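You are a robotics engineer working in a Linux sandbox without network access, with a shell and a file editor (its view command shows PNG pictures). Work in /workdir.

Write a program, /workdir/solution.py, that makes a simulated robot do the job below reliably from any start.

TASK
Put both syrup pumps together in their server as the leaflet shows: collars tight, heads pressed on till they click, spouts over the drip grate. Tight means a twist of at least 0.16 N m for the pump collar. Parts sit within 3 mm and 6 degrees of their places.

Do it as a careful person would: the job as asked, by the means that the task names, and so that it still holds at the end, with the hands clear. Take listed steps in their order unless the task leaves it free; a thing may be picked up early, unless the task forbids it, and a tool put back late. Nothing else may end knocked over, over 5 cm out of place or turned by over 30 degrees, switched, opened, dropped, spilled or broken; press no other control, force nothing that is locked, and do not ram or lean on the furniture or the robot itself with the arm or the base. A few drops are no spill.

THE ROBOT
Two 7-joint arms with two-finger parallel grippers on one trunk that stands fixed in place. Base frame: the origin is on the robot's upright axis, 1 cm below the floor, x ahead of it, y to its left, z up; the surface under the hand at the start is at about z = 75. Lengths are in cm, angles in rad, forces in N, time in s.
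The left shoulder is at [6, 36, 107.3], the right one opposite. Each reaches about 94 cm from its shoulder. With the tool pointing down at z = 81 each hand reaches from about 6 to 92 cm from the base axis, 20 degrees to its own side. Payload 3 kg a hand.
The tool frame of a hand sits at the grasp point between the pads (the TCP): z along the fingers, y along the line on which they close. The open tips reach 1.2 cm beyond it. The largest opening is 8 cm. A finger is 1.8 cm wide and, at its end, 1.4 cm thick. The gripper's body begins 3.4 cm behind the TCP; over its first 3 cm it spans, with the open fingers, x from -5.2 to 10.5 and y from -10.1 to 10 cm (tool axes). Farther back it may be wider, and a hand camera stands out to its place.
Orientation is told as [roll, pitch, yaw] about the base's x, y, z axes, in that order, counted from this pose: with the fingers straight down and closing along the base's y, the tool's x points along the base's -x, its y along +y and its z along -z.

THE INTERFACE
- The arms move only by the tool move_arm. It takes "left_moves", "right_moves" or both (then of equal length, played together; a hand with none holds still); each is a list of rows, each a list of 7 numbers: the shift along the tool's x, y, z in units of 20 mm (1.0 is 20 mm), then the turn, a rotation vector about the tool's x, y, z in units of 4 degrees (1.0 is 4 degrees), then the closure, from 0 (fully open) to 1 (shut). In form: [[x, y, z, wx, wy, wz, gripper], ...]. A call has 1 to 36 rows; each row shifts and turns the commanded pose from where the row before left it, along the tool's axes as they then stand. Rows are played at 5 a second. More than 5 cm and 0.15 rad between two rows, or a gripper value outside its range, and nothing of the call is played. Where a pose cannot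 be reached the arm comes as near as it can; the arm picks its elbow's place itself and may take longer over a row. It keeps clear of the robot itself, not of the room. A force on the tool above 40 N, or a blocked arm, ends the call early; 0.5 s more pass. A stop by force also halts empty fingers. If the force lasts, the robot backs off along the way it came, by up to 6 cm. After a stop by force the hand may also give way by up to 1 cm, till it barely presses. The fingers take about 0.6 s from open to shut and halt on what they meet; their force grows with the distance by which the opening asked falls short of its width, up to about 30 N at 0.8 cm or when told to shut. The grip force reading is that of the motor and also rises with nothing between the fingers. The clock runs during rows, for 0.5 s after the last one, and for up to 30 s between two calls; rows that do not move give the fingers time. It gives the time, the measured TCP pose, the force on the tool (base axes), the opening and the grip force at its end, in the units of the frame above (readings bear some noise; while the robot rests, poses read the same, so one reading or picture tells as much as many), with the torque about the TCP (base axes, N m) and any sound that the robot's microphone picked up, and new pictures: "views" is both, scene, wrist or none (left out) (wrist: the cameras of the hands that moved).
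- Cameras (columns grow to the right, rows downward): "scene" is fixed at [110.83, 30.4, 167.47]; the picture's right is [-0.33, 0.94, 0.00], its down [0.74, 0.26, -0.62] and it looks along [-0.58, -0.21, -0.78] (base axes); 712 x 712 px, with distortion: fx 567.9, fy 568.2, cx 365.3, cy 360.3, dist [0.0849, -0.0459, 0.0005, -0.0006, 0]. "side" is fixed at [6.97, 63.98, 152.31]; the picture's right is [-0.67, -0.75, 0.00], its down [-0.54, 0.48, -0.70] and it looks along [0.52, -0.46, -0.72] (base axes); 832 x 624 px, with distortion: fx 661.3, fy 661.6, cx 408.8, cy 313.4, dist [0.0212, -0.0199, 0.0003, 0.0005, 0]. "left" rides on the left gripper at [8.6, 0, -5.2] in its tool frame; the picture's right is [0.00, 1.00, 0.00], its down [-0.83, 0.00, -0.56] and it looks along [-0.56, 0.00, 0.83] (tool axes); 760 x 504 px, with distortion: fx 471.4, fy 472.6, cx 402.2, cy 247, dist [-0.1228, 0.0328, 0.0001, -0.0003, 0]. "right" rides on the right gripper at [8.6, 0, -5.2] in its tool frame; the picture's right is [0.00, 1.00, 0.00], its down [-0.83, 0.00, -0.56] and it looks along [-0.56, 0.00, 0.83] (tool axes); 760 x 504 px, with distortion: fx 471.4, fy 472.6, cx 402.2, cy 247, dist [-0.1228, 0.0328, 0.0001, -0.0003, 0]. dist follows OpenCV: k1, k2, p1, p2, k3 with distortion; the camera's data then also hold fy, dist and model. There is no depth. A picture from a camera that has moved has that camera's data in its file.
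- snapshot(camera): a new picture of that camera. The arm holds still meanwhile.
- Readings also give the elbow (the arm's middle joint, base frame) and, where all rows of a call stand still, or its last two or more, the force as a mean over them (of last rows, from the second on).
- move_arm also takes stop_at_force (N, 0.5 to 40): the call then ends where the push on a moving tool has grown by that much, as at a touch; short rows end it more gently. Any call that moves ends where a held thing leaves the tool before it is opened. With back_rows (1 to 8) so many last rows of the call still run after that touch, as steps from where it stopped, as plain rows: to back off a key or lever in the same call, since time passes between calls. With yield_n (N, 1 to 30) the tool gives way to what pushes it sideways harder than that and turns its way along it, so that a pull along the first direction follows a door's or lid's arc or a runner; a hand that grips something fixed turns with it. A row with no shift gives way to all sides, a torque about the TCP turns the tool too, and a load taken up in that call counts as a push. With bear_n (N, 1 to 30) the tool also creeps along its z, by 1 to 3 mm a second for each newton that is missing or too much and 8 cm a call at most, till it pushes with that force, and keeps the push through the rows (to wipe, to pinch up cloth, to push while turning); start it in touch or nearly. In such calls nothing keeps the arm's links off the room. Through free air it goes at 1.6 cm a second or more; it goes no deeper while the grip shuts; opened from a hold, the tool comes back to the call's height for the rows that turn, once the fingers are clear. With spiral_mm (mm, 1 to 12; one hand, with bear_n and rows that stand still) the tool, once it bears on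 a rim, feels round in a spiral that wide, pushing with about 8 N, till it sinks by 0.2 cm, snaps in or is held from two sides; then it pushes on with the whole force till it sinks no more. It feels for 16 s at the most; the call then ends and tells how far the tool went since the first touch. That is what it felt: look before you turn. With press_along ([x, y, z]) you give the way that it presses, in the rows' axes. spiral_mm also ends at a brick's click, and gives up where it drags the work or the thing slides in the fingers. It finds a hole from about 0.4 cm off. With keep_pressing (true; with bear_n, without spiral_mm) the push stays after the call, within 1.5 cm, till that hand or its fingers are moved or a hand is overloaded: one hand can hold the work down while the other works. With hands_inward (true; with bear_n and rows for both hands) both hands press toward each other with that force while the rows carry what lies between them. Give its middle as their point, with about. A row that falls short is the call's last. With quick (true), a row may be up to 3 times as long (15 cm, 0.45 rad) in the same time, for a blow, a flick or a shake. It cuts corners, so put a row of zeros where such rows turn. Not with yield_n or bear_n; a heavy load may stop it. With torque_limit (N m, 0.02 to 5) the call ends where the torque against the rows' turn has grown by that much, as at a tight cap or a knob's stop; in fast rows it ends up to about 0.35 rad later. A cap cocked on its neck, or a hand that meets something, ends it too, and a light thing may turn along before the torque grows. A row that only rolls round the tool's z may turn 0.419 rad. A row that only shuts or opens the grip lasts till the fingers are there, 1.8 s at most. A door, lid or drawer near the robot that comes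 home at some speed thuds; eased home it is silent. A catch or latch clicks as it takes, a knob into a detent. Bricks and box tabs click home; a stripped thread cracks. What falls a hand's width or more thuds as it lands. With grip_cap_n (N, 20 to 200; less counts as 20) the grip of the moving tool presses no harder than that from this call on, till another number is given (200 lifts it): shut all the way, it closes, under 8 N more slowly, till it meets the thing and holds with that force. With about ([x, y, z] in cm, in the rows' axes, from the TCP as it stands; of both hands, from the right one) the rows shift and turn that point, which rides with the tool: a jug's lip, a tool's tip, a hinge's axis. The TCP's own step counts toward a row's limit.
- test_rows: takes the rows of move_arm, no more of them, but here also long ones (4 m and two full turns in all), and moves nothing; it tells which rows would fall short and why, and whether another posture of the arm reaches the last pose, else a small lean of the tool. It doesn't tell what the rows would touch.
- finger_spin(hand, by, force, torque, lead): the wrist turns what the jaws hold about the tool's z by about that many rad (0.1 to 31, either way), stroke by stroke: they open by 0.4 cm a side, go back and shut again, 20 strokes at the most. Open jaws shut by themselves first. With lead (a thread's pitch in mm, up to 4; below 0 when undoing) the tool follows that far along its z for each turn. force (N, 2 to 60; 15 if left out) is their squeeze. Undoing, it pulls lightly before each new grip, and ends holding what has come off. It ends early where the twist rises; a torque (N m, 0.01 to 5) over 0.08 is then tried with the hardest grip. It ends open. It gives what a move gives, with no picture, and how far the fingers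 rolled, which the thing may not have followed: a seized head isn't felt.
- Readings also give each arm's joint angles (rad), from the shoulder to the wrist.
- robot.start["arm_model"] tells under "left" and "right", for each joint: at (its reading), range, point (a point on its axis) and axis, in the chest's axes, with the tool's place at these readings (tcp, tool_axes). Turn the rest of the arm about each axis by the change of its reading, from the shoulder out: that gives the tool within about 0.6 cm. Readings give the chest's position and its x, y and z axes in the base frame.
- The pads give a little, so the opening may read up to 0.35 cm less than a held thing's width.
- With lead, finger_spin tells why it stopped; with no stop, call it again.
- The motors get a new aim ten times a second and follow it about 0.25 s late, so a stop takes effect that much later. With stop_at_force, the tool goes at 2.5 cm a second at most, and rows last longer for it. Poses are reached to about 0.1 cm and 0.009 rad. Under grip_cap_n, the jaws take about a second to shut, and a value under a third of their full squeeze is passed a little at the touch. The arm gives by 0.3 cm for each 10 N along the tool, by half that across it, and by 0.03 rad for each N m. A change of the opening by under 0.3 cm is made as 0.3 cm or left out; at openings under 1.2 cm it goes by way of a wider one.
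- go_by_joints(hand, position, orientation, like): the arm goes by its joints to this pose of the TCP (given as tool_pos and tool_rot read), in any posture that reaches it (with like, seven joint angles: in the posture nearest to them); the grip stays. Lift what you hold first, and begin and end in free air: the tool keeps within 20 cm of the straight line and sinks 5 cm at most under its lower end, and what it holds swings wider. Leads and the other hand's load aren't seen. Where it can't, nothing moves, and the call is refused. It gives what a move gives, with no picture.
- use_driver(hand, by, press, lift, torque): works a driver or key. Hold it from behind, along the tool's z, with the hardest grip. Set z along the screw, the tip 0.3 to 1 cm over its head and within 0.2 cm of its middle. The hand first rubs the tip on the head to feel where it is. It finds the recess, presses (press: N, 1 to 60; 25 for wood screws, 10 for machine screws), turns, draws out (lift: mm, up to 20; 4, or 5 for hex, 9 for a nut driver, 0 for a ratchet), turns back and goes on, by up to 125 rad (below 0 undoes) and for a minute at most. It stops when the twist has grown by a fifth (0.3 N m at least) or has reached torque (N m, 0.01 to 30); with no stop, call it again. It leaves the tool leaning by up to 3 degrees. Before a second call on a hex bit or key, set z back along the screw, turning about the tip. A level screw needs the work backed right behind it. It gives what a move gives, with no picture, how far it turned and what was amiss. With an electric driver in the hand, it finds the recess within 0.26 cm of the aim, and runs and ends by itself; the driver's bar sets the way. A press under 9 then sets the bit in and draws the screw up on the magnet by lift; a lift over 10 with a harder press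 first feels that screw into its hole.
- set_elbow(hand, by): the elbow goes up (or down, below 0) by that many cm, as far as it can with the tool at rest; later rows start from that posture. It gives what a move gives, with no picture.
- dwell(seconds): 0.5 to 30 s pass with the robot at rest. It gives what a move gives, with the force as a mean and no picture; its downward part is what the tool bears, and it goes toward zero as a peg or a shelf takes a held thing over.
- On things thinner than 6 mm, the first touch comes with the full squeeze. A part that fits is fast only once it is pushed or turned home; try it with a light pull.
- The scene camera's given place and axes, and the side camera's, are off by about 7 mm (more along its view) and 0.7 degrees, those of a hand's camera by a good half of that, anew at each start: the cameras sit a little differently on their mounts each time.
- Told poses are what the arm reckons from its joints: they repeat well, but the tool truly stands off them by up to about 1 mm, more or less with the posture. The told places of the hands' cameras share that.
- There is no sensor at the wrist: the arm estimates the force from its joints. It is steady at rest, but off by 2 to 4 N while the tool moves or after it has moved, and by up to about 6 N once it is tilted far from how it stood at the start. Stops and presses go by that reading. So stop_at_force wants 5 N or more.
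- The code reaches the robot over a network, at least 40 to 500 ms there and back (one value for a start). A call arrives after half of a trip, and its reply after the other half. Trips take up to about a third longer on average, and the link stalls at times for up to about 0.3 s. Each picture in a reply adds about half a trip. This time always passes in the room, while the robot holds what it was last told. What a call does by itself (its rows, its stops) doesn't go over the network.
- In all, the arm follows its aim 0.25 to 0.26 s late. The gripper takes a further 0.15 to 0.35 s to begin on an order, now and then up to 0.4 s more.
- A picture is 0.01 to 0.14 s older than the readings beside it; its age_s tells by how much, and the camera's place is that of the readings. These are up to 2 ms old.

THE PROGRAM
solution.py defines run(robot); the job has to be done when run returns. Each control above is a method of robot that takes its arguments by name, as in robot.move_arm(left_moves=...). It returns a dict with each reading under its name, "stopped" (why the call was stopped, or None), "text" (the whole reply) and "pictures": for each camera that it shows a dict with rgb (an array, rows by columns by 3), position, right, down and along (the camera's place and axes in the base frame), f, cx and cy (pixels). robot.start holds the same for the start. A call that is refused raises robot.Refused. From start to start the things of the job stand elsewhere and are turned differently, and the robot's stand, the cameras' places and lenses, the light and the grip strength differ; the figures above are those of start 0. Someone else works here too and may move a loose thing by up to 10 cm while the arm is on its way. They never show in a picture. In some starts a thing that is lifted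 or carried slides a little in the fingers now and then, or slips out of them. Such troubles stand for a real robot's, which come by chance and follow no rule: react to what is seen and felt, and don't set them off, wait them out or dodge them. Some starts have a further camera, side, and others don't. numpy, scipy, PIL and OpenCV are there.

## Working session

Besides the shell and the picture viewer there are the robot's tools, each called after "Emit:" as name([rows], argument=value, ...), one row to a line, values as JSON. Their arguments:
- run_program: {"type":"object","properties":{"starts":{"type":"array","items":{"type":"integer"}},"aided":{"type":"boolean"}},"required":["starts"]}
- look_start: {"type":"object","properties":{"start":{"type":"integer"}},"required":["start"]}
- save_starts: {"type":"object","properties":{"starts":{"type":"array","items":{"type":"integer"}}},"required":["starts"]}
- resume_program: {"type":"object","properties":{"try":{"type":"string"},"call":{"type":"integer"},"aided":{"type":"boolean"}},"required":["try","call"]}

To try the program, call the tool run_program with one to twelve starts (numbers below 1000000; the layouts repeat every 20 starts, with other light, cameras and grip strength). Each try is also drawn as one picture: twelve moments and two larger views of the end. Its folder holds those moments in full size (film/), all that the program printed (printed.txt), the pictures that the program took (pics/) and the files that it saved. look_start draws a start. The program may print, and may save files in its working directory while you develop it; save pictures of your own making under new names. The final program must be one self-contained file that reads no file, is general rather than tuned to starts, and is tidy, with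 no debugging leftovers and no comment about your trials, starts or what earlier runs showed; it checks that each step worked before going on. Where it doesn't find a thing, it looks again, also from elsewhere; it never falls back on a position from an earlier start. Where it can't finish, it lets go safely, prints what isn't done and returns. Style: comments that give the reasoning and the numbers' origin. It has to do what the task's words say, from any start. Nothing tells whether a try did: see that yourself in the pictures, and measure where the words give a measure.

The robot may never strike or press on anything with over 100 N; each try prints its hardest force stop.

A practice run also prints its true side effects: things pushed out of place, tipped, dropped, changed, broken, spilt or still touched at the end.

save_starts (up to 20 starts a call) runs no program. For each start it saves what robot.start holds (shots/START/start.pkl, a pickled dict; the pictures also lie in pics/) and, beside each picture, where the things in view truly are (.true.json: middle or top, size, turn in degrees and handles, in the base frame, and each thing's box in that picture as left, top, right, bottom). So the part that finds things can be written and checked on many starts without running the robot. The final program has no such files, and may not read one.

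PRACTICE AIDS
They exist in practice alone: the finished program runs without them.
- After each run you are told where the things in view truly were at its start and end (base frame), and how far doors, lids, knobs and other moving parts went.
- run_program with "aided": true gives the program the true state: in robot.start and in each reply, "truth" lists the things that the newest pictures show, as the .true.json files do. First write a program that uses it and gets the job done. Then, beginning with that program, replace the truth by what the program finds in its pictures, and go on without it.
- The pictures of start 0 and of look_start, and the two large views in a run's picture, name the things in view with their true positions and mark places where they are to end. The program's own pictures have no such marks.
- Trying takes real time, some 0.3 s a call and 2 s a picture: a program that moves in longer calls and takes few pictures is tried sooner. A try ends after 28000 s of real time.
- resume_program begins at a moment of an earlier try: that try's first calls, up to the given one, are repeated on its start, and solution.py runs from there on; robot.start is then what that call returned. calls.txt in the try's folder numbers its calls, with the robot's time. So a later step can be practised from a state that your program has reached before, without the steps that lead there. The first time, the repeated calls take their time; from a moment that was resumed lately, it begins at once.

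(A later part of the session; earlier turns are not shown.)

```bash
cd /workdir && cat src/g_handling.py
```

```text
# ------------------------------------------------------------------- handling

@dataclass
class Part:
    """How a kind of part is handled. Heights are those of its underside over the table."""
    width: float  # between the pads
    tips: float  # from its underside up to the fingertips
    hover: float  # where it is lined up, about 1 cm over the first thing it will meet
    release: float  # where it is let go
    short: float  # how far short of that it may stop and still be safe to let go
    seat: float  # where it ends


BORE_BOTTOM, NECK_TOP, STEM_TOP = 3.75, 13.35, 18.55
PARTS = {
    "grate": Part(5.6, 0.4, 4.0, 1.45, 0.9, RECESS_FLOOR),
    # It is held by its neck and hangs by its lid on the server's top.
    "barrel": Part(3.4, 10.1, SERVER_TOP + 1.2, 1.75, 0.35, 1.75),
    # Ball and spring are let go with the fingertips 1 cm over the neck and slide down the bore.
    "ball": Part(1.6, 0.2, NECK_TOP + 1.2, NECK_TOP + 0.6, 0.4, 3.0),
    "spring": Part(2.24, 2.7, NECK_TOP + 0.9, NECK_TOP - 1.6, 0.8, 5.2),
    "plunger": Part(1.4, 6.6, NECK_TOP + 0.9, 9.75, 2.8, 9.75),
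    # The collar is let go on the stem just before the stem's top would meet the palm.
    "collar": Part(4.6, 0.4, STEM_TOP + 0.9, 14.0, 2.0, 11.7),
    "head": Part(3.4, 0.6, STEM_TOP + 0.9, 17.1, 0.8, 17.1),
}
# The fingers open this much wider than a part: four times the cameras' error on each side.
SPARE_OPENING = 1.3
# Flat pads fix a part only across themselves. It may sit about as it was taken, have slid along
# them, or have tilted too: the reach and the freedom of the fit for each case, where y is the
# line on which the jaws close, and z the part's axis.
IN_THE_HAND = ((0.3, (0.05, 0.1, 0.05, 0, 0, 0.1)), (1.2, (0.5, 0.1, 0.5, 0, 0, 0.1)),
               (1.2, (0.5, 0.1, 0.5, 0, 0.1, 0.1)))
# These have much the same outline either way up, and for the spring either way will do.
END_FOR_END = {kind: lying(kind, 0, np.pi) for kind in ("spring", "collar", "head")}
# Grips on a lying part that are good only for laying it somewhere else: how far along from the
# middle of its axis, and the turn from closing across it. The hand is 21 cm wide, so near a wall it
# has to take a spring or plunger askew; the closing jaws swivel these into line.
RELAY_GRIPS = {"spring": [*itertools.product((0, 1.2, -1.2), [0]),
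                          *itertools.product([0], (0.35, -0.35, 0.7, -0.7, 1.2, -1.2, np.pi / 2))],
               "plunger": [*itertools.product((0, 1.5), np.arange(-3, 4) * 0.35),
                           *itertools.product([3.1], (0, 0.35, -0.35))],
               "head": [(0, np.pi / 2), (-0.2, 0.63)]}
SWIVEL_PERIODS = {"spring": np.pi / 2, "plunger": np.pi}
# To stand a fallen head up the jaws would have to close in the line of its spout. So it is taken
# across its diagonal, 0.63 rad off that line, and turned about that as far as the table lets the
# hand, by 1.3 rad: into the first two of these poses, from which it sinks onto its base. From the
# other two an upturned head sinks onto its side.
TOPPLING = {"head": [lying("head", tilt, roll * side)
                     for tilt, roll in ((-0.56, 0.41), (0.05, 1.9)) for side in (-1, 1)]}
LEANS = (0, 0.2, -0.2, 0.4, -0.4, 0.6, -0.6, 0.8, -0.8)
# A grip this far off a part's axis takes it lying down with the camera still clear of the table.
STEEPEST = 1.15
# An upturned collar or head is first laid on its side. Held like this, at its upper end, that turn
# keeps the hand's back 0.6 cm over the table at its start, and the camera at its end.
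TIPPING_GRIP = tool_pose((0.5, 0, 0.3), 0, 0.95)
# Where and which way the server is pushed so that it slides straight: in line with its weight,
# at the tray's front or just under the top of the other three walls.
SERVER_FACES = (((0, -9.7, 0.4), Y), ((0, 9.7, 9.7), -Y),
                ((-11.8, 2, 9.7), X), ((11.8, 2, 9.7), -X))


@cache
def grips(kind):
    """The tool's poses in the frame of the upright part."""
    spots = {"grate": [(x, yaw) for x in (-8, 0, 8) for yaw in (0, np.pi)],
             # The spout has to pass between the fingers.
             "head": [(0, yaw) for yaw in YAWS if abs(np.sin(yaw)) > 0.8],
             }.get(kind, [(0, yaw) for yaw in YAWS])
    return np.array([tool_pose((x, 0, PARTS[kind].tips + tip_depth(lean)), yaw, lean)
                     for lean in (*LEANS, STEEPEST) for x, yaw in spots])


def tip_depth(lean):
    """How far the lowest corner of a 1.8 cm wide fingertip lies under the tool's point."""
    return FINGER_TIP * np.cos(lean) + 0.9 * abs(np.sin(lean))


def width_of(kind, holds):
    """The width between the pads, for poses of the part in the tool's frame. Of a long part that
    lies askew only the 3 cm count that a leaning finger may cover."""
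    width, length = PARTS[kind].width, Thing(kind, UPRIGHT).bounds[1, 2]
    skew = np.arcsin(abs(holds[..., 1, 2]).clip(0, 1))
    return np.minimum(width * np.cos(skew) + length * np.sin(skew),
                      width / np.cos(skew) + 3 * np.tan(skew))


def opening_for(kind, holds):
    return np.minimum(width_of(kind, holds) + SPARE_OPENING, 8.0).round(2)


def is_level(poses):
    """Whether the jaws close level and the hand comes from above, as it has to near the table."""
    return (abs(poses[..., 2, 1]) < 0.05) & (lean_of(poses) < 1)


def is_toppling(kind, poses):
    tilts = [pose[2, 2] for pose in TOPPLING.get(kind, [])]
    return np.isclose(poses[..., 2, 2, None], tilts).any(-1)


def without_lean(pose):
    return tool_pose(pose[:3, 3], heading(pose @ FINGERS_DOWN))


def off_ground(poses, ground):
    """The tool's poses, raised where the fingertips would come within 2 mm of the ground."""
    poses = poses.copy()
    poses[..., 2, 3] = np.maximum(poses[..., 2, 3], ground + 0.2 + tip_depth(lean_of(poses)))
    return poses


def pushing(point, way, depth):
    """The tool's poses in which shut fingers, going this way with their tips at the point's height,
    meet a thing there that reaches `depth` up along them."""
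    poses, onward, ends = [], unit(way), skin(fingers(0)[::2], 0.2)
    for yaw, lean in itertools.product(YAWS, LEANS):
        pose = tool_pose(Z * tip_depth(lean), yaw, lean)
        tips = apply(pose, ends)
        tips = tips[tips[:, 2] < depth] * (1, 1, 0)
        foremost = tips[tips @ onward > (tips @ onward).max() - 0.05].mean(0)
        poses.append(shift(*point - foremost) @ pose)
    return np.array(poses)


def spun(pose, kind):
    """The pose in all the turns about its own axis in which the part looks the same."""
    period = RESTS[kind][0][1] or YAWS[1]
    return np.array([pose @ turn(Z * yaw) for yaw in np.arange(0, 2 * np.pi - 1e-6, period)])


class Handling(Bench):
    """Picking parts up, lining them up and putting them down."""

    def loose(self, *kinds):
        return [part for part in self.scene.all(*kinds or PARTS) if not part.fitted]

    def pick_poses(self, part):
        """The tool's poses that take the part as it rests, with level jaws clear of the ground."""
        poses = part.pose @ grips(part.kind)
        if part.kind in END_FOR_END:
            poses = np.vstack([poses, part.pose @ END_FOR_END[part.kind] @ grips(part.kind)])
        if part.kind in ("collar", "head") and part.pose[2, 2] < -0.9:
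            end = shift(*part.position) @ turn(Z * heading(part.pose))
            poses = np.vstack([poses, spun(end, "collar") @ TIPPING_GRIP])
        if part.lies:
            axis, ways = part.pose[:3, 2], RELAY_GRIPS.get(part.kind, [(0, 0)])
            across, side = np.arctan2(*axis[1::-1]), np.copysign(1, part.pose[2, 0])
            poses = np.vstack([poses, [
                tool_pose(part.core + axis * along, across + side * yaw + back, lean)
                for (along, yaw), back, lean in itertools.product(ways, (0, np.pi), LEANS)]])
        ground = max(self.scene.ground(part.core), part.foot[:, 2].min())
        poses = off_ground(poses[is_level(poses)], ground)
        itself = HeightMap([part], self.scene.table)
        openings = opening_for(part.kind, inverse(poses) @ part.pose)
        astride = np.array([itself.is_clear(apply(pose, finger_skin(opening)), 0)
                            for pose, opening in zip(poses, openings)], bool)
        return poses[astride & (itself.lift_needed(apply(poses, hand_skin(0.9)), 0.8) <= 0)]

    @staticmethod
    def holds_for(part, picks):
        """The part's pose in the shut jaws for each pick; a spring's free end is to go down."""
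        holds = inverse(picks) @ part.pose
        if part.lies and part.kind in SWIVEL_PERIODS:
            skews = np.arctan2(picks[:, 0, 1], -picks[:, 1, 1]) - np.arctan2(*part.pose[1::-1, 2])
            skews = wrap(skews, SWIVEL_PERIODS[part.kind])
            holds = [turn(pick[2, :3] * skew) for pick, skew in zip(picks, skews)] @ holds
        if part.kind == "spring":
            holds[holds[:, 2, 2] > 0] @= END_FOR_END["spring"]
        if part.kind == "collar":  # it is round, so it can be tipped about any line of the jaws
            holds = np.array([hold @ turn(Z * np.arctan2(*hold[1, 1::-1])) for hold in holds])
        return holds

    def rate_grips(self, arm, kind, poses, holds, space):
        hanging = PARTS[kind].tips + FINGER_TIP
        return self.rate(arm, poses, opening_for(kind, holds), space, hanging) - lean_of(poses)

    def rate_picks(self, arm, part, picks, space):
        scores = self.rate_grips(arm, part.kind, picks, inverse(picks) @ part.pose, space)
        swivelled = picks @ self.holds_for(part, picks)
        swivel = norm(np.cross(swivelled[:, :3, 2], part.pose[:3, 2]))
        hindered = space.lift_needed(apply(swivelled, skin(part.solids, 0.9)), 0) > 0.5
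        return np.where(hindered & (swivel > 0.1), -np.inf, scores - 2 * swivel)

    def rate_places(self, arm, kind, holds, targets, space):
        """The rating of the tool's pose for each hold (rows) and target (columns)."""
        poses = (targets[None] @ inverse(holds)[:, None]).reshape(-1, 4, 4)
        # With one finger under it, a part could not be let go.
        scores, level = np.full(len(poses), -np.inf), np.flatnonzero(abs(poses[:, 2, 1]) < 0.2)
        _, first, back = np.unique((poses[level] + 1e-4).round(2).reshape(-1, 16) + 0.0, axis=0,
                                   return_index=True, return_inverse=True)
        if len(first := level[first]):
            scores[level] = self.rate_grips(arm, kind, poses[first], holds[first // len(targets)],
                                            space)[back]
        # A finger that turns upright from more than 0.6 rad tips a toppling head back.
        toppling = np.tile(is_toppling(kind, targets), len(holds))
        scores[toppling & (lean_of(poses) > 0.6)] = -np.inf
        if len(some := np.flatnonzero(toppling & np.isfinite(scores))):
            upright = np.array([without_lean(pose) for pose in poses[some]])
            scores[some] = np.minimum(scores[some], self.rate(arm, upright, 8, space))
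        # A part is left out of one arm's reach, or upturned, only where nothing else will do.
        remote, upturned = self.overreach(targets[:, :3, 3]).max(0) > 8, targets[:, 2, 2] < -0.9
        scores = scores.reshape(len(holds), len(targets)) - 3 * remote - 9 * upturned
        if kind == "grate":  # its end sticks out past the server, where a loose part may stand
            plate = apply(targets, skin(SHAPES[kind], 0.9) * (1, 1, 0))
            plate[..., 2] = self.scene.table + PEG_TOP + 0.1
            scores[:, space.lift_needed(plate, 0) > 0] = -np.inf
        return scores

    def can_be_taken(self, part):
        picks, space = self.pick_poses(part), self.space(*self.loose())
        return any(np.isfinite(self.rate_picks(arm, part, picks, space)).any()
                   for arm in self.arms if len(picks))

    def plan(self, parts, targets, *ignored):
        """The best part, arm and grip to bring one of the parts to one of the targets, or None."""
        best, plan = -np.inf, None
        for part in parts:
            kind, space, picks = part.kind, self.space(part, *ignored), self.pick_poses(part)
            for arm in self.arms if len(picks) and len(targets) else ():
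                scores = self.rate_picks(arm, part, picks, space)
                able = np.flatnonzero(np.isfinite(scores))
                if len(able) == 0:
                    continue
                holds = self.holds_for(part, picks[able])
                scores = scores[able] + self.rate_places(arm, kind, holds, targets, space).max(1)
                if kind == "head":  # a spout that points to the camera can be measured in the hand
                    scores -= 0.5 * holds[:, 0, 1]
                scores -= 0.1 * (arm in self.parked)
                if scores.max() > best:
                    best, plan = scores.max(), (part, arm, picks[able[scores.argmax()]])
        return plan

    def check_way_up(self, part, views):
        """Only the size of the opening tells a collar's two ends apart, and only from close by."""
        pose, support = part.pose, self.scene.support([part], views)
        part.pose = pose @ END_FOR_END[part.kind]
        if self.scene.support([part], views) > support:
            raise Failed(f"the {part.kind} lies the other way up")
        part.pose = pose

    def pick(self, part, arm, pose):
        """Looks at the part from the side and from just above the grip, then takes it."""
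        opening = float(opening_for(part.kind, inverse(pose) @ part.pose))
        self.face([arm], part, 26 + part.radius, [(raised(pose, 6) @ CAMERA)[:3, 3]])
        arm.set_opening(opening)
        views, planned = [], pose
        for _ in range(2):
            if views:
                self.travel(arm, raised(pose, 6))
            views.append(self.look(arm))
            before = part.pose
            self.scene.refine(part, views)
            least = SEEN / (2 if part.kind in FAINT else 1)
            if part not in self.cleared and self.scene.support([part], views[-1:]) < least:
                self.doubt(part)
            pose = part.pose @ inverse(before) @ pose
        if part.kind == "collar" and not part.lies:
            self.check_way_up(part, views)
        if norm((pose - planned)[:3, 3]) > 0.3 and np.isinf(
                self.rate(arm, pose[None], opening, self.space(part))[0]):
            raise Failed(f"seen from close by, the grip on the {part.kind} has too little room")
        arm.move(raised(pose, 6))
        arm.descend(pose)
        arm.set_opening(0, grip_cap_n=200)
        hold = self.holds_for(part, arm.pose[None])[0]
        if not arm.spans(width_of(part.kind, hold)):
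            self.doubt(part)
        self.scene.things.remove(part)
        # The jaws have drawn it to their middle.
        arm.load = Thing(part.kind, shift(y=-Thing(part.kind, hold).core[1]) @ hold)

    def overreach(self, points):
        """For each arm, how far the points lie beyond what it reaches with ease."""
        return np.maximum([norm((points - arm.chain.shoulder)[:, :2]) - 74 for arm in self.arms], 0)

    def free_spots(self, kind):
        """Poses on the bare table, away from other things: at four spots that both arms reach,
        and at the two roomiest that either does."""
        spots = lattice(np.arange(30.0, 80, 4), np.arange(-40.0, 44, 4), [self.scene.table])
        spots = spots.reshape(-1, 3)
        edges = np.vstack([apply(thing.pose, skin(thing.solids, 2))[:, :2]
                           for thing in self.scene.things if thing.kind != "floor"])
        room = np.minimum(norm(spots[:, None, :2] - edges).min(1), self.scene.inside_border(spots))
        # Round the server the hands need more room than elsewhere.
        room = np.minimum(room, norm(spots - self.scene.server.position) / 2 - 2)
        rests = np.array([turn(Z * yaw) @ shift(*-Thing(kind, rest).middle[:2]) @ rest
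                          for rest in [rest for rest, _ in RESTS[kind]] + TOPPLING.get(kind, [])
                          for yaw in YAWS])
        space, body, chosen = self.space(), skin(SHAPES[kind], 0.9), {}
        for count, merit in ((4, np.minimum(room, 13) - self.overreach(spots).max(0)),
                             (6, room - self.overreach(spots).min(0))):
            for spot in spots[np.argsort(-merit)]:
                if len(chosen) < count and all(norm(spot - other) > 7 for other in chosen):
                    bodies = apply(rests, body) + spot
                    free = (np.isinf(space.height(bodies, 1.4)).all(1)
                            & (self.scene.inside_border(bodies).min(1) > 2))
                    if free.any():
                        chosen[tuple(spot)] = shift(*spot) @ rests[free]
        if not chosen:
            raise Failed(f"the table has no free spot for the {kind}")
        poses = np.vstack(list(chosen.values()))
        # A lying part may roll a few cm when it is let go.
        laid = poses[(abs(poses[:, 2, 2]) < 0.9) & (self.scene.inside_border(poses[:, :3, 3]) > 11)]
        rolled = laid @ turn(Z * np.pi * (kind != "head"))
        return np.vstack([poses[abs(poses[:, 2, 2]) > 0.9], laid, rolled])

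    def stepping_stones(self, kind, targets):
        """The free spots from which the part can go on to one of the targets, if any are given.
        Standing, it offers every grip; lying, it has to be taken by its top."""
        spots = self.free_spots(kind)
        if targets is None:
            return spots
        space, good = self.space(), spots[:, 2, 2] > 0.7
        picks = off_ground(spots[:, None] @ grips(kind), self.scene.table)
        index, grip = np.nonzero(is_level(picks) & ~good[:, None])
        holds = inverse(grips(kind)[grip])
        for arm in self.arms if len(index) else ():
            scores = (self.rate_grips(arm, kind, picks[index, grip], holds, space)
                      + self.rate_places(arm, kind, holds, targets, space).max(1))
            good[index[np.isfinite(scores)]] = True
        return spots[good]

    def carry(self, arm, targets, height):
        """Brings the held part to this height over the handiest target, and returns that."""
        scores = self.rate_places(arm, arm.load.kind, arm.load.pose[None], targets, self.space())[0]
        if np.isinf(scores.max()):
            raise Failed(f"the {arm.load.kind} can't be brought to its place in this grip")
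        goals = targets @ inverse(arm.load.pose)
        index = np.argmax(scores - 0.05 * angle_between(arm.aim, goals))
        self.travel(arm, raised(goals[index], height))
        return targets[index]

    def measure_load(self, arm, view):
        """Finds how the part sits in the fingers now, since it may have slid."""
        if arm.load.kind in FAINT:
            return  # from so near they show no outline at all, but they have room in the bore
        part, best = view.in_hand.pop(), SEEN
        across, axis, taken = view.tool[:3, 1], part.pose[:3, 2], part.pose
        # Steel that faces up mirrors the hand here, so it may have any colour.
        solids = [type(solid)(solid.frame, solid.half, ANYTHING, solid.side)
                  if solid.cap == STEEL else solid for solid in part.solids]
        for reach, freedom in IN_THE_HAND:
            guess = Thing(part.kind, taken, solids)
            support = self.scene.fit([guess], [view], reach, freedom,
                                     np.c_[np.cross(across, axis), across, axis])
            # One picture tells depth and tilt poorly, so a bolder guess has to fit clearly better.
            if support > best + 0.08 and norm(guess.position - taken[:3, 3]) < 2:
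                best, part.pose = support, guess.pose
        view.in_hand.append(part)
        arm.load.pose = inverse(view.tool) @ part.pose

    def put_down(self, arm, spots=None):
        """Stands the held part on a free spot of the table."""
        kind = arm.load.kind
        spots = self.free_spots(kind) if spots is None else spots
        target = self.carry(arm, spots, 5)
        self.measure_load(arm, arm.view())
        goal = target @ inverse(arm.load.pose)
        arm.move(raised(goal, 1.5))
        arm.feel(raised(goal, -0.2))
        self.scene.things.append(Thing(kind, target))
        arm.let_go()
        if is_toppling(kind, target):
            # The spout may now rest on a finger, which lets it down by turning upright.
            self.doubted.add(self.scene.things[-1])
            arm.play(straight(arm.aim, without_lean(arm.aim), 1, 0.05), stop_at_force=TOUCH)

    def move_aside(self, part, arm, pose, spots):
        self.pick(part, arm, pose)
        self.put_down(arm, spots)

    def best_path(self, paths, *ignored):
        """The arm and the path of poses that leave its shut hand the most room, or None."""
        space = self.space(*ignored)
        scores = np.array([
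            (self.rate(arm, paths.reshape(-1, 4, 4), 0, space).reshape(paths.shape[:2])
             - lean_of(paths) - 0.1 * angle_between(arm.aim, paths[:, 0])[:, None]).min(1)
            - 0.5 * (arm in self.parked) for arm in self.arms])
        arm, index = np.unravel_index(scores.argmax(), scores.shape)
        return (self.arms[arm], paths[index]) if np.isfinite(scores.max()) else None

    def nudges(self, parts):
        """Thing, point and way of each push that may get one of the parts out of a corner. Pushed
        along its axis a lying part does not roll, so those come first, and the server last."""
        eighths = (0, 4), (2, 6), (1, 3, 5, 7)
        for yaws, length, part in itertools.product(eighths, (4, 8, 13, 20), parts):
            for yaw in np.arctan2(*part.pose[1::-1, 2]) + np.pi / 4 * np.array(yaws):
                onward = turn(Z * yaw)[:3, 0]
                behind = part.core - 20 * onward
                point = behind + onward * cast([part], behind, onward[None])[0]
                yield part, np.r_[point[:2], part.foot[:, 2].max() + 0.2], length * onward
        server = self.scene.server
        for length, (point, onward) in itertools.product((4, 2), SERVER_FACES):
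            way = server.pose[:3, :3] @ onward * length
            if norm(self.slid + way) < 4.5:  # the task lets a thing end 5 cm out of place
                yield server, apply(server.pose, point)[0], way

    def plan_push(self, parts, *ignored):
        """The first of the pushes that has room and helps with the parts: the thing, the arm and
        its path up to 1 cm from the thing. Else None."""
        for thing, point, way in self.nudges(parts):
            group = self.scene.with_contents(thing)
            steps = np.array([shift(*way * share) for share in spaced(0, 1, 2 / norm(way))])
            # A thing may be pushed off the drying board, but not onto it.
            track = apply(steps[1:], thing.foot)
            if self.space(*group, *ignored).lift_needed(track, 0.4).max() > 0.7:
                continue
            self.scene.displace(thing, way)
            helps = any(self.can_be_taken(part) for part in parts)
            self.scene.displace(thing, -way)
            starts = pushing(point - unit(way), way, 1.5)
            hands = apply(starts, np.vstack([hand_skin(1.8), finger_skin(0)]))
            starts = starts[HeightMap(group, self.scene.table).lift_needed(hands, 0.4) <= 0]
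            if helps and len(starts):
                if plan := self.best_path(steps @ starts[:, None], *group, *ignored):
                    return thing, *plan
        return None

    def push(self, thing, arm, path):
        self.travel(arm, raised(path[0], 5))
        arm.set_opening(0)
        self.look(arm)
        arm.descend(path[0])
        way = (path[-1] - path[0])[:3, 3]
        # The full server takes up to 25 N to slide.
        way = way - unit(way) * arm.feel(shift(*unit(way)) @ path[-1],
                                         force=33 if thing.kind == "server" else TOUCH)
        self.slid += way * (thing.kind == "server")
        self.scene.displace(thing, way)
        self.doubted.add(thing)
        arm.move(shift(*way) @ path[0])

    def fetch(self, kind, targets):
        """Returns an arm that holds a part of this kind in a grip that suits the targets."""
        for arm in self.arms:
            if arm.load and arm.load.kind == kind:
                return arm
            if arm.load:
                self.put_down(arm)
        wanted = self.loose(kind)
        if plan := self.with_room(partial(self.plan, wanted, targets), wanted):
            self.pick(*plan)
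            return plan[1]
        # No grip serves both ends of the way, so the part has to change hands or grips.
        for onward in (targets, None):
            planner = partial(self.plan, wanted, self.stepping_stones(kind, onward))
            if plan := self.with_room(planner, wanted):
                self.move_aside(*plan, self.stepping_stones(kind, onward))
                raise Failed(f"the {kind} was put down to be taken anew")
        if plan := self.with_room(partial(self.plan_push, wanted), wanted):
            self.push(*plan)
            raise Failed(f"the {plan[0].kind} was pushed, so that the {kind} can be taken")
        raise Failed(f"no hand can get at the {kind}")

    def out_of_the_way(self, part, planner):
        """The free spots at which the part would leave the planner the room that it needs."""
        spots, pose, good = self.free_spots(part.kind), part.pose, []
        middles = apply(spots, part.bounds).mean(1)[:, :2].round() + 0.0
        _, first, back = np.unique(middles, axis=0, return_index=True, return_inverse=True)
        for spot in spots[first]:
            part.pose = spot
            good.append(bool(planner()))
        part.pose = pose
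        return spots[np.array(good)[back]]

    def with_room(self, planner, needed=()):
        """What the planner finds once the loose parts in its way are moved aside, or None if
        that wouldn't help. The planner is called with the things that it may ignore."""
        loose = [part for part in self.loose() if part not in needed]
        if plan := planner():
            return plan
        if not planner(*loose):
            return None
        for part in sorted(loose, key=lambda part: not part.lies):
            others = [other for other in loose if other is not part]
            if planner(*others):
                loose = others
        while loose:
            part = loose.pop(0)
            spots = self.out_of_the_way(part, partial(planner, *loose))
            if not (plan := self.plan([part], spots)):  # then it is freed for the next attempt
                self.with_room(partial(self.plan, [part], spots), [*needed, part])
                break
            self.move_aside(*plan, spots)
        return planner()

    def searches(self, thing):
        """Views, and where in them to search, for a thing that is not near its old place: on the
        whole table, round and on the server, and on the table again from other sides."""
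        yield self.survey(),
        if thing.kind in PARTS:
            views = self.look_around(self.arms, self.scene.server, 38, 4)
            for level in (0, GRATE_TOP, SERVER_TOP + 0.2):  # the last also serves for the lids
                yield views, self.scene.server.position[:2], (18, 18), level
        for offset in (4, -4) if thing.kind in ("server", *PARTS) else ():
            yield self.survey(offset),

    def seek(self, thing):
        """Finds a doubted thing again."""
        busy = [arm for arm in self.arms if arm.load]
        views = self.look_around(busy or self.arms, thing, 32 + thing.radius, 3)
        # It may have been moved by 10 cm, and a dropped part may roll a little farther.
        before = thing.position
        if self.scene.find_again(thing, views, before[:2], (16, 16)):
            if norm(thing.position - before) < 0.4:
                self.cleared.add(thing)
            return
        for arm in busy:
            self.put_down(arm)
        if not any(self.scene.find_again(thing, *search) for search in self.searches(thing)):
            if thing.kind in ("server", *PARTS):
                raise Lost(f"the {thing.kind} is nowhere to be seen")
            self.scene.things.remove(thing)

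    def recover(self):
        """After a failure: finds what was lost or moved. Where nothing was, the grip may be at
        fault, so a held part is put down to be taken anew."""
        for arm in self.arms:
            if arm.has_lost_load:
                lost = Thing(arm.load.kind, shift(*arm.pose[:2, 3], self.scene.table))
                self.scene.things.append(lost)
                self.doubted.add(lost)
                arm.load = None
            if arm.load and not self.doubted:
                self.put_down(arm)
            if not arm.load and arm.opening == 0:
                arm.let_go()
        # Large things first, since small ones may stand on them or behind them.
        for thing in sorted(self.doubted, key=lambda thing: -thing.radius):
            self.seek(thing)
            self.doubted.remove(thing)
```

```bash
cd /workdir && cat src/e_arm.py
```

```text
# ---------------------------------------------------------------------- arms

class Chain:
    """An arm's joints, from the robot's own arm model."""

    def __init__(self, start, hand):
        model = start["arm_model"][hand]
        chest = shift(*start["chest position"])
        chest[:3, :3] = np.transpose(start["chest axes"])
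        self.at, self.range = np.array(model["at"]), np.array(model["range"])
        self.points = apply(chest, np.array(model["point"]))
        self.axes = unit(np.array(model["axis"]) @ chest[:3, :3].T)
        tool = shift(*model["tcp"])
        tool[:3, :3] = np.transpose(model["tool_axes"])
        self.tool = chest @ tool
        self.shoulder = self.points[0]
        # The two arms are mirror images: their joints count the other way round.
        self.sense = np.sign(self.axes[0, 2])
        self.barred = []  # postures that the robot would not take

    def forward(self, joints):
        """Tool poses, and each joint's point and axis, for a stack of postures."""
        frame = np.tile(np.eye(4), (len(joints), 1, 1))
        link, points, axes = frame.copy(), [], []
        for point, axis, angle in zip(self.points, self.axes, (joints - self.at).T):
            points.append(frame[:, :3, :3] @ point + frame[:, :3, 3])
            axes.append(frame[:, :3, :3] @ axis)
            link[:, :3, :3] = Rotation.from_rotvec(np.outer(angle, axis)).as_matrix()
            link[:, :3, 3] = point - link[:, :3, :3] @ point
            frame = frame @ link
        return frame @ self.tool, np.stack(points, 1), np.stack(axes, 1)

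    def polar(self, poses):
        """Radius and bearing from the shoulder, height, swing (2) and twist of each pose.

        The twist is counted on the branch that the last joint can take, so that a straight
        line in these figures never winds that joint through its stop.
        """
        offset = poses[:, :3, 3] - self.shoulder
        bearing = np.arctan2(offset[:, 1], offset[:, 0])
        along = poses[:, :3, 2]
        swing = unit(np.cross(-Z, along)) * np.arccos(np.clip(-along[:, 2:], -1, 1))
        heading = Rotation.from_rotvec(-swing).apply(-poses[:, :3, 0])
        centre = bearing - self.sense * self.range[6].mean()
        twist = centre + wrap(np.arctan2(heading[:, 1], heading[:, 0]) - centre)
        return np.c_[norm(offset[:, :2]), bearing, poses[:, 2, 3], swing[:, :2], twist]

    def from_polar(self, figures):
        radius, bearing, height, swing_x, swing_y, twist = figures.T
        poses = np.tile(np.eye(4), (len(figures), 1, 1))
        poses[:, :3, :3] = (Rotation.from_rotvec(np.c_[swing_x, swing_y, 0 * twist])
                            * Rotation.from_rotvec(np.outer(twist, Z))).as_matrix()
        poses[:, :3, 3] = np.c_[self.shoulder[0] + radius * np.cos(bearing),
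                                self.shoulder[1] + radius * np.sin(bearing), height]
        return poses @ FINGERS_DOWN

    def solve(self, poses):
        """Elbow-up postures for the poses, and the angle each keeps from its nearest limit."""
        goal = self.polar(poses)
        joints = np.tile([0, 0.1, 0, 2.0, 0, 1.04, 0], (len(poses), 1))
        joints[:, 0] = self.sense * goal[:, 1]
        joints[:, 6] = self.sense * (goal[:, 1] - goal[:, 5])
        begin = self.polar(self.forward(joints)[0])
        begin[:, 5] = goal[:, 5]
        for share in (0.2, 0.4, 0.6, 0.8, 1, 1, 1, 1):
            aim = self.from_polar(begin + share * (goal - begin))
            tool, points, axes = self.forward(joints)
            # Lengths are taken in units of 30 cm, so that they weigh like angles.
            error = np.c_[(aim - tool)[:, :3, 3] / 30, rotation_vector(aim @ inverse(tool))]
            rates = np.concatenate([np.cross(axes, tool[:, None, :3, 3] - points) / 30, axes], 2)
            rates[:, 2] = 0  # the upper arm's roll stays at zero: the elbow points up
            normal = rates @ rates.transpose(0, 2, 1) + 1e-3 * np.eye(7)
            joints += np.linalg.solve(normal, rates @ error[..., None])[..., 0].clip(-0.6, 0.6)
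        slack = np.minimum(joints - self.range[:, 0], self.range[:, 1] - joints).min(1)
        # The arm is straight at an elbow reading of 0.47, and the wrist at a reading of 0.
        slack = np.minimum(slack, np.minimum(joints[:, 3] - 0.55, joints[:, 5] - 0.05))
        # The robot keeps the wrist 29 cm from the other shoulder's joint (here 10 cm count as
        # 1 rad), and a hand 9 cm from the axis of its own shoulder and 15 cm from the other's.
        slack = np.minimum(slack, (norm(points[:, 5] - self.points[1] * (1, -1, 1)) - 29) / 10)
        hand = apply(poses, hand_skin(6))[..., :2]
        near = [norm(hand - self.shoulder[:2] * (1, mirror)).min(1) < room
                for mirror, room in ((1, 9), (-1, 15))]
        near += [abs(joints - barred).max(1) < 0.3 for barred in self.barred]
        slack = np.where(np.any(near, 0), np.minimum(slack, 0), slack)
        return joints, np.where(norm(error) < 0.01, slack, -1.0)

    def forearm(self, joints):
        """Points on the underside of wrist joint and forearm, whose plate bulges to one side."""
        _, points, axes = self.forward(joints)
        wrist, back = points[:, 5], unit(points[:, 3] - points[:, 5])
        bulge = axes[:, 5] * self.sense * 7.0
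        centres = np.stack([wrist, wrist + bulge, wrist + back * 9, wrist + back * 9 + bulge,
                            wrist + back * 18], 1)
        shell = Ball(np.eye(4), (6.5,) * 3, WHITE).skin(3.3)
        return (centres[:, :, None] + shell[shell[:, 2] <= 0]).reshape(len(joints), -1, 3)


@cache
def hand_skin(step):
    return np.vstack([skin(HAND[:-1], step), skin(HAND[-1:], 2 * step)])


@cache
def finger_skin(opening):
    return skin(fingers(opening), 0.45)


# The force reading is off by up to 4 N in motion, so a touch has to be firmer than that.
TOUCH = 7


class Arm:
    """One arm: its readings, the pose it was last told, its camera and what it holds."""

    def __init__(self, robot, hand, readings):
        self.robot, self.hand, self.readings = robot, hand, readings
        self.side = 1 if hand == "left" else -1
        self.chain = Chain(readings, hand)
        self.camera = Camera(self.picture(), self.pose)
        self.aim = self.pose
        self.opening = min(self.gap, 8.0)
        self.load = None  # the held part, with its pose in the tool's frame
        self.heard = ""
        self.hindered = []  # poses on the way to which the hand met something

    def reading(self, name):
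        return np.array(self.readings[f"{self.hand}_{name}"], float)

    @property
    def pose(self):
        spin = Rotation.from_euler("xyz", self.reading("tool_rot")).as_rotvec()
        return shift(*self.reading("tool_pos")) @ turn(spin) @ FINGERS_DOWN

    @property
    def gap(self):
        return float(self.reading("finger_gap"))

    def twist_about(self, point):
        """The torque on the tool about the vertical through the point, in N m."""
        lever = (self.pose[:3, 3] - point) / 100
        return (self.reading("ft_torque") + np.cross(lever, self.reading("force")))[2]

    def picture(self):
        return self.robot.snapshot(camera=self.hand)["pictures"][self.hand]

    def view(self):
        # A picture is up to 0.14 s older than its pose, so the arm has to come to rest first.
        self.command(self.robot.dwell, self.aim, seconds=0.6)
        return View(self.picture(), self.camera, self.gap, self.load)

    def spans(self, width):
        """The pads give, so the opening reads up to 0.35 cm less than a held part's width."""
        return -0.45 < self.gap - width < 0.3

    @property
    def has_lost_load(self):
        return self.load and not self.spans(width_of(self.load.kind, self.load.pose))

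    def command(self, control, aim, **arguments):
        """Makes one call that should end at the aim; returns why it didn't, or None."""
        try:
            reply = control(**arguments)
        except self.robot.Refused as refusal:
            return f"the robot refused ({refusal})"
        self.readings.update(reply)
        self.heard += str(reply.get("heard") or "")
        # Under its largest loads the arm gives by 1 cm and 0.03 rad.
        short = norm((aim - self.pose)[:3, 3]) > 1.2 or angle_between(aim, self.pose) > 0.04
        trouble = reply["stopped"] or ("the arm fell short" if short else None)
        self.aim = self.pose if trouble else aim
        if self.has_lost_load:
            raise Failed(f"the {self.load.kind} is no longer between the fingers")
        return trouble

    def play(self, poses, **options):
        """Runs through the poses; returns why the arm stopped early, or None."""
        for first in range(0, len(poses), 36):
            chunk = poses[first:first + 36]
            steps = inverse(np.array([self.aim, *chunk[:-1]])) @ np.array(chunk)
            rows = np.c_[steps[:, :3, 3] / 2, np.degrees(rotation_vector(steps)) / 4,
                         np.full(len(steps), 1 - self.opening / 8)]
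            options[f"{self.hand}_moves"] = rows.tolist()
            if trouble := self.command(self.robot.move_arm, chunk[-1], **options):
                return trouble
        return None

    def follow(self, poses):
        """Runs through poses in free air. A posture that the arm misses is not planned again."""
        if trouble := self.play(poses):
            self.chain.barred.append(self.chain.solve(poses[-1][None])[0][0])
            raise Failed(trouble) if "force" in trouble else Stuck(trouble)

    def move(self, goal, step=3.0):
        self.aim = self.pose
        self.follow(straight(self.aim, goal, step))

    def glide(self, way):
        """Goes through the poses of a long way. Its elbow drifts on that, and is set right."""
        self.aim = self.pose
        poses = [pose for pair in itertools.pairwise([self.aim, *way])
                 for pose in straight(*pair, 3)]
        for first in range(0, len(poses), 18):
            self.follow(poses[first:first + 18])
            if abs(self.reading("joint angles")[2]) > 0.2:
                self.command(self.robot.set_elbow, self.aim, hand=self.hand, by=10)

    def feel(self, goal, step=0.2, force=TOUCH):
        """Goes toward the goal until it meets something; returns the way that is left.

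        The stop acts 0.25 s late: at 0.2 cm a row that is 0.25 cm, or 8 N more. The force
        reading can jump by itself, so only a stop that comes again on the spot is a touch.
        """
        onward, left = unit((goal - self.aim)[:3, 3]), np.inf
        while True:
            stopped = self.play(straight(self.aim, goal, step), stop_at_force=force)
            before, left = left, (goal - self.pose)[:3, 3] @ onward
            if stopped:  # the robot's own aim stays on the line, however the tool has given way
                self.aim = shift(*-onward * left) @ goal
            if not stopped or left < 0.2 or left > before - 0.3:
                return left

    def descend(self, goal):
        if self.feel(goal, 0.5) > 0.5:
            self.hindered.append(goal)
            raise Failed(f"the {self.hand} hand met something on its way down")

    def bear_down(self, force, **options):
        """Presses straight down for 5 s, then eases off."""
        down = (-self.aim[2, :3]).tolist()
        self.play([self.aim] * 25, bear_n=force, press_along=down, **options)
        if self.reading("force")[2] > TOUCH:
            self.play([self.aim] * 5, bear_n=4, press_along=down)
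        self.aim = self.pose

    def set_opening(self, opening, **options):
        self.opening = opening
        self.play([self.aim] * 2, **options)

    def let_go(self):
        self.load = None
        self.set_opening(min(self.gap + SPARE_OPENING, 8.0))

    def body(self, poses):
        """Coarse points on hand, fingers and load."""
        points = [hand_skin(1.8), skin(fingers(max(self.gap, self.opening)), 0.9)]
        if self.load:
            points.append(apply(self.load.pose, skin(self.load.solids, 1.8)))
        return apply(poses, np.vstack(points))

    def plan_swing(self, goal, space):
        """The lowest clear way by the joints from above here to above the goal:
        the lift at the start and the postures at both ends."""
        lifts = np.arange(0.0, 40, 2)
        ends = []
        for pose, least in ((self.aim, -0.1), (goal, 0)):
            poses = np.array([raised(pose, lift) for lift in lifts])
            joints, slack = self.chain.solve(poses)
            usable = (slack > least) & (space.lift_needed(self.body(poses), 2.4) <= 0)
            ends.append(list(zip(lifts[usable], joints[usable])))
        for (lift, first), (_, last) in sorted(itertools.product(*ends),
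                                               key=lambda pair: pair[0][0] + pair[1][0]):
            joints = np.linspace(first, last, 3 + int(abs(last - first).max() / 0.05))
            if (space.is_clear(self.body(self.chain.forward(joints)[0]), 2.0)
                    and space.is_clear(self.chain.forearm(joints), 0.4)):
                return lift, first, last
        raise Failed("the arm finds no clear way")

    def swing(self, first, last):
        """From one posture to the next. Near the other arm go_by_joints refuses ways that rows
        can still take."""
        count = 2 + int(abs(last - first).max() / 0.03)
        poses = self.chain.forward(np.linspace(first, last, count))[0]
        angles = Rotation.from_matrix((poses[-1] @ FINGERS_DOWN)[:3, :3]).as_euler("xyz")
        if self.command(self.robot.go_by_joints, poses[-1], hand=self.hand, like=last.tolist(),
                        position=poses[-1, :3, 3].tolist(), orientation=angles.tolist()):
            nearest = norm((poses - self.aim).reshape(count, -1)).argmin()
            self.follow(straight(self.aim, poses[nearest], 3) + [*poses[nearest:]])

    def travel(self, goal, space):
        """Straight up, across and straight down. The way across goes by the joints, because
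        over long rows the elbow drifts into postures that run into the joints' limits."""
        lift, first, last = self.plan_swing(goal, space)
        if lift:
            self.move(raised(self.aim, lift))
        # Steps of 1 rad at most keep the tool within the 20 cm that go_by_joints allows.
        postures = np.linspace(first, last, 2 + int(abs(last - first)[:4].max()))
        for pair in itertools.pairwise(postures):
            self.swing(*pair)
        if norm((goal - self.aim)[:3, 3]) > 0.5:
            self.move(goal)
```

```bash
cd /workdir && cat lg.sh; cat dev/debug.py; grep -n -E "PICK|EXC|not seen|collar|Failed" runs/048_start111/log.txt | cut -c1-200 | head -50
```

```text
#!/bin/bash
# lg.sh run start pattern
grep -h -E "${3:-.}" /workdir/runs/$1_start$2/log.txt | sed 's/  */ /g' | cut -c1-${4:-170}


# ---- debugging wrappers (never part of the final file)
import pickle,time,traceback
np.set_printoptions(precision=2,suppress=True,linewidth=200)
DBG=dict(truth=[],n=0,calls=0,job=None)
def _kind(t): return {'syrup server':'server','drip grate':'grate','valve ball':'ball','drying board':'board','wrapped waffle':'waffle','applesauce cup':'cup'}.get(t['name'],t['name'].replace('pump ',''))
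def _true(th):
    c=[t for t in DBG['truth'] if _kind(t)==th.kind]
    if not c: return None,None
    m=th.middle if th.kind!='ball' else th.position+Z*.8
    t=min(c,key=lambda t:norm(m-t['centre'])); return m-t['centre'],t
def _e(th,axes=np.eye(3)):
    e,t=_true(th)
    if t is None: return '-'
    per=RESTS[th.kind][0][1]; a=np.degrees(wrap(heading(th.pose)-np.radians(t['yaw']),per)) if per else 0
    return f"{e@axes} a{a:.1f} t{t['tilt']}/{np.degrees(np.arccos(min(1,th.pose[2,2]))):.0f}"
def log(*a): open('log.txt','a').write(f"[{DBG['calls']} p{DBG['n']-1}] "+' '.join(map(str,a))+'\n')
_print=print
def print(*a):
    log('!',*a)
    if not str(a[0]).startswith('   '): _print(f"[{DBG['calls']} p{DBG['n']-1}]",*a)
def wrap_(cls,name):
    def deco(f):
        old=getattr(cls,name); setattr(cls,name,lambda self,*a,**k:f(old,self,*a,**k))
    return deco
@wrap_(Arm,'picture')
def _(old,self):
    r=self.robot.snapshot(camera=self.hand); DBG['truth']=r.get('truth') or []; p=r['pictures'][self.hand]; j=DBG['job']; DBG['calls']+=1
    if j:
        q=dict(p); q['rgb']=cv2.imencode('.png',p['rgb'])[1]; sc=j.scene
        pickle.dump(dict(pic=q,truth=DBG['truth'],hand=self.hand,tool=self.pose,gap=self.gap,load=self.load and (self.load.kind,self.load.pose),cam=(self.camera.mount,self.camera.error,self.camera.table_colour),table=sc.table,corner=sc.corner,things=[(t.kind,t.pose,None,t.fitted) for t in sc.things],extra=getattr(sc,'extra',None)),open(f"p{DBG['n']:03d}.pkl",'wb'))
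    DBG['n']+=1
    return p
@wrap_(Arm,'command')
def _(old,self,control,aim,**k):
    DBG['calls']+=1; h0=self.heard; t='EXC'
    try:
        t=old(self,control,aim,**k); return t
    finally:
        o={a:b for a,b in k.items() if a in('stop_at_force','bear_n','torque_limit','grip_cap_n')}
        if t or o or self.heard!=h0: log('  .',self.hand[0],'J' if 'like' in k else '',*[f'{a[:4]}{b}' for a,b in o.items()],'z',round(self.pose[2,3]-DBG['job'].scene.table,2),'off',(self.pose-aim)[:3,3],'F',self.reading('force'),'gap',self.gap,self.heard[len(h0):],(t or '')[:150] if 'was asked' not in (t or '') and 'amount asked' not in (t or '') or DBG.get('full') else 'STOP'+t[14:17]+'/'+str(len(k[self.hand+'_moves'])),self.reading('joint angles') if t and 'short' in t else '')
@wrap_(Handling,'pick')
def _(old,self,part,arm,pose):
    log('pick',part.kind,arm.hand,part.position,'lean',lean_of(pose).round(1),'lies'*int(part.lies)); old(self,part,arm,pose); log('picked',part.kind,_e(part,arm.pose[:3,:3]),arm.reading('grip_force'))
@wrap_(Handling,'measure_load')
def _(old,self,arm,view):
    A=view.tool[:3,:3]; e0=_e(view.in_hand[-1],A); u=old(self,arm,view); log('load',arm.load.kind,u and round(u,2),e0,'->',_e(view.in_hand[-1],A)); return u
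@wrap_(Job,'measure_server')
def _(old,self,views,place):
    old(self,views,place); A=views[-1].tool[:3,:3]; log('server',_e(self.scene.server,A),*[_e(b,A) for b in self.fitted(place,'barrel')],round(self.scene.support([self.scene.server],views),2))
@wrap_(Job,'inspect')
def _(old,self,part,*a):
    r=old(self,part,*a); e,t=_true(part); log('inspect',part.kind,r[:3,3],rotation_vector(r),_e(part,self.scene.server.pose[:3,:3]),t and np.array(t['foot_top_z'])-self.scene.table); return r
@wrap_(Job,'press')
def _(old,self,part,*a):
    r=old(self,part,*a); log('press',part.kind,round(r,2)); return r
@wrap_(Job,'finish_grate')
def _(old,self,part):
    try: old(self,part)
    finally: e,t=_true(part); log('grate',_e(part,self.scene.server.pose[:3,:3]),t and np.array(t['foot_top_z'])-self.scene.table)
@wrap_(Handling,'put_down')
def _(old,self,arm,*a): log('put_down',arm.load.kind); old(self,arm,*a)
@wrap_(Job,'complete')
def _(old,self,kind,place):
    sc=self.scene; log('=====',kind,place,self.arms[0].readings['clock'])
    pickle.dump(dict(table=sc.table,corner=sc.corner,things=[(t.kind,t.pose,None,t.fitted) for t in sc.things],cams=[(a.camera.error,a.camera.table_colour,a.opening,a in self.parked) for a in self.arms],step=(kind,place)),open(f"state{DBG['calls']}.pkl",'wb'))
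    if DBG.get('skip') and DBG['skip']!=(kind,place): return
    DBG['skip']=None
    if kind==UNTIL: raise Failed('until')
    old(self,kind,place)
@wrap_(Bench,'find_everything')
def _(old,self):
    DBG['job']=self
    if RESUME:
        r=pickle.loads(RESUME); sc=self.scene; sc.table,sc.corner,sc.doubt=r['table'],r['corner'],.04; sc.things=[Thing(*t) for t in r['things']]; DBG['skip']=r['step']
        for a,(e,c,o,p) in zip(self.arms,r['cams']):
            a.camera.error,a.camera.table_colour,a.opening=e,c,o
            if p: self.parked.add(a)
    else: old(self)
    log('table',self.scene.table)
@wrap_(Handling,'seek')
def _(old,self,thing):
    n=DBG['n']
    try: old(self,thing); log('found',thing.kind,f'p{n}',thing.middle-Z*self.scene.table,_e(thing))
    except Lost: log('LOST',thing.kind,f'p{n}'); raise
@wrap_(Handling,'push')
def _(old,self,thing,arm,path): log('push',thing.kind,arm.hand,(path[-1]-path[0])[:3,3],lean_of(path[0]).round(1)); old(self,thing,arm,path)
@wrap_(Job,'turn_collar')
def _(old,self,*a): r=old(self,*a); log('twist',round(r,2)); return r
@wrap_(Job,'locate_grate')
def _(old,self,*a): r=old(self,*a); log('rest',r[:3,3]); return r
@wrap_(Bench,'low_way')
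def _(old,self,arm,goal):
    r=old(self,arm,goal); log('way',arm.load.kind,r and (len(r),np.array([(p@arm.load.pose)[2,3]-self.scene.table for p in r[::4]]).round().astype(int).tolist())); return r
@wrap_(Arm,'follow')
def _(old,self,poses):
    q=self.reading('joint angles')[2]; old(self,poses)
    if len(poses)>9 and self.load: log('  q3',q,self.reading('joint angles')[2],(self.pose-poses[-1])[:3,3])
166:[351 p66]   . l  z 17.23 off [  0.35 -18.11  -0.56] F [-1.9  0.8 -0.3] gap 0.0  EXC 
191:[399 p74] ===== collar (-5.6, 3.7) 790.9
192:[399 p74] pick collar left [69.18  6.71 73.48] lean 0.0 
195:[411 p76] picked collar [-0.03  0.1   0.12] a0.0 t0/0 25.1
196:[411 p76] way collar (37, [16, 16, 16, 16, 16, 16, 16, 16, 20, 21])
200:[416 p77] load collar None [-0.03  0.01  0.11] a0.0 t0/0 -> [-0.    0.09  0.05] a0.0 t0/0
202:[419 p78] load collar None [-0.03  0.11  0.02] a0.0 t0/0 -> [-0.02  0.11  0.01] a0.0 t0/0
205:[429 p80] inspect collar [0.   0.   0.93] [0.   0.   2.62] [-0.09  0.02  0.01] a0.0 t0/0 [12.62 14.82]
253:[553 p83] inspect collar [0.   0.   0.03] [0.   0.   2.62] [-0.08 -0.01  0.01] a0.0 t0/0 [11.72 13.92]
254:[553 p83] ===== collar (5.6, 3.7) 1078.0
255:[553 p83] pick collar left [89.14 46.31 73.48] lean 0.8 
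258:[564 p85] picked collar [-0.14 -0.    0.02] a0.0 t0/0 24.9
259:[564 p85] way collar None
260:[565 p85]   . l  z 19.9 off [-0.   -0.01 -3.99] F [-2.4  4.4 -0.6] gap 0.0 thud EXC 
261:[565 p85] ! collar: the collar is no longer between the fingers
262:[577 p88] found collar p86 [94.15 37.8   1.11] [-0.05  0.1  -0.11] a0.0 t180/180
263:[577 p88] ! collar: no hand can get at the collar
264:[577 p88] ! collar: no hand can get at the collar
265:[577 p88] ! collar: no hand can get at the collar
266:[577 p88] ! collar: no hand can get at the collar
267:[577 p88] ! collar: no hand can get at the collar
268:[577 p88] ! collar: no hand can get at the collar
269:[577 p88] ! collar: no hand can get at the collar
270:[577 p88] ! collar: no hand can get at the collar
271:[577 p88] ! collar: no hand can get at the collar
272:[577 p88] ! collar: no hand can get at the collar
273:[577 p88] ! collar: no hand can get at the collar
274:[577 p88] ! collar: no hand can get at the collar
275:[577 p88] ! collar: no hand can get at the collar
276:[577 p88] ! Stopped: the collar could not be fitted. Not done: collar, head, head.
```

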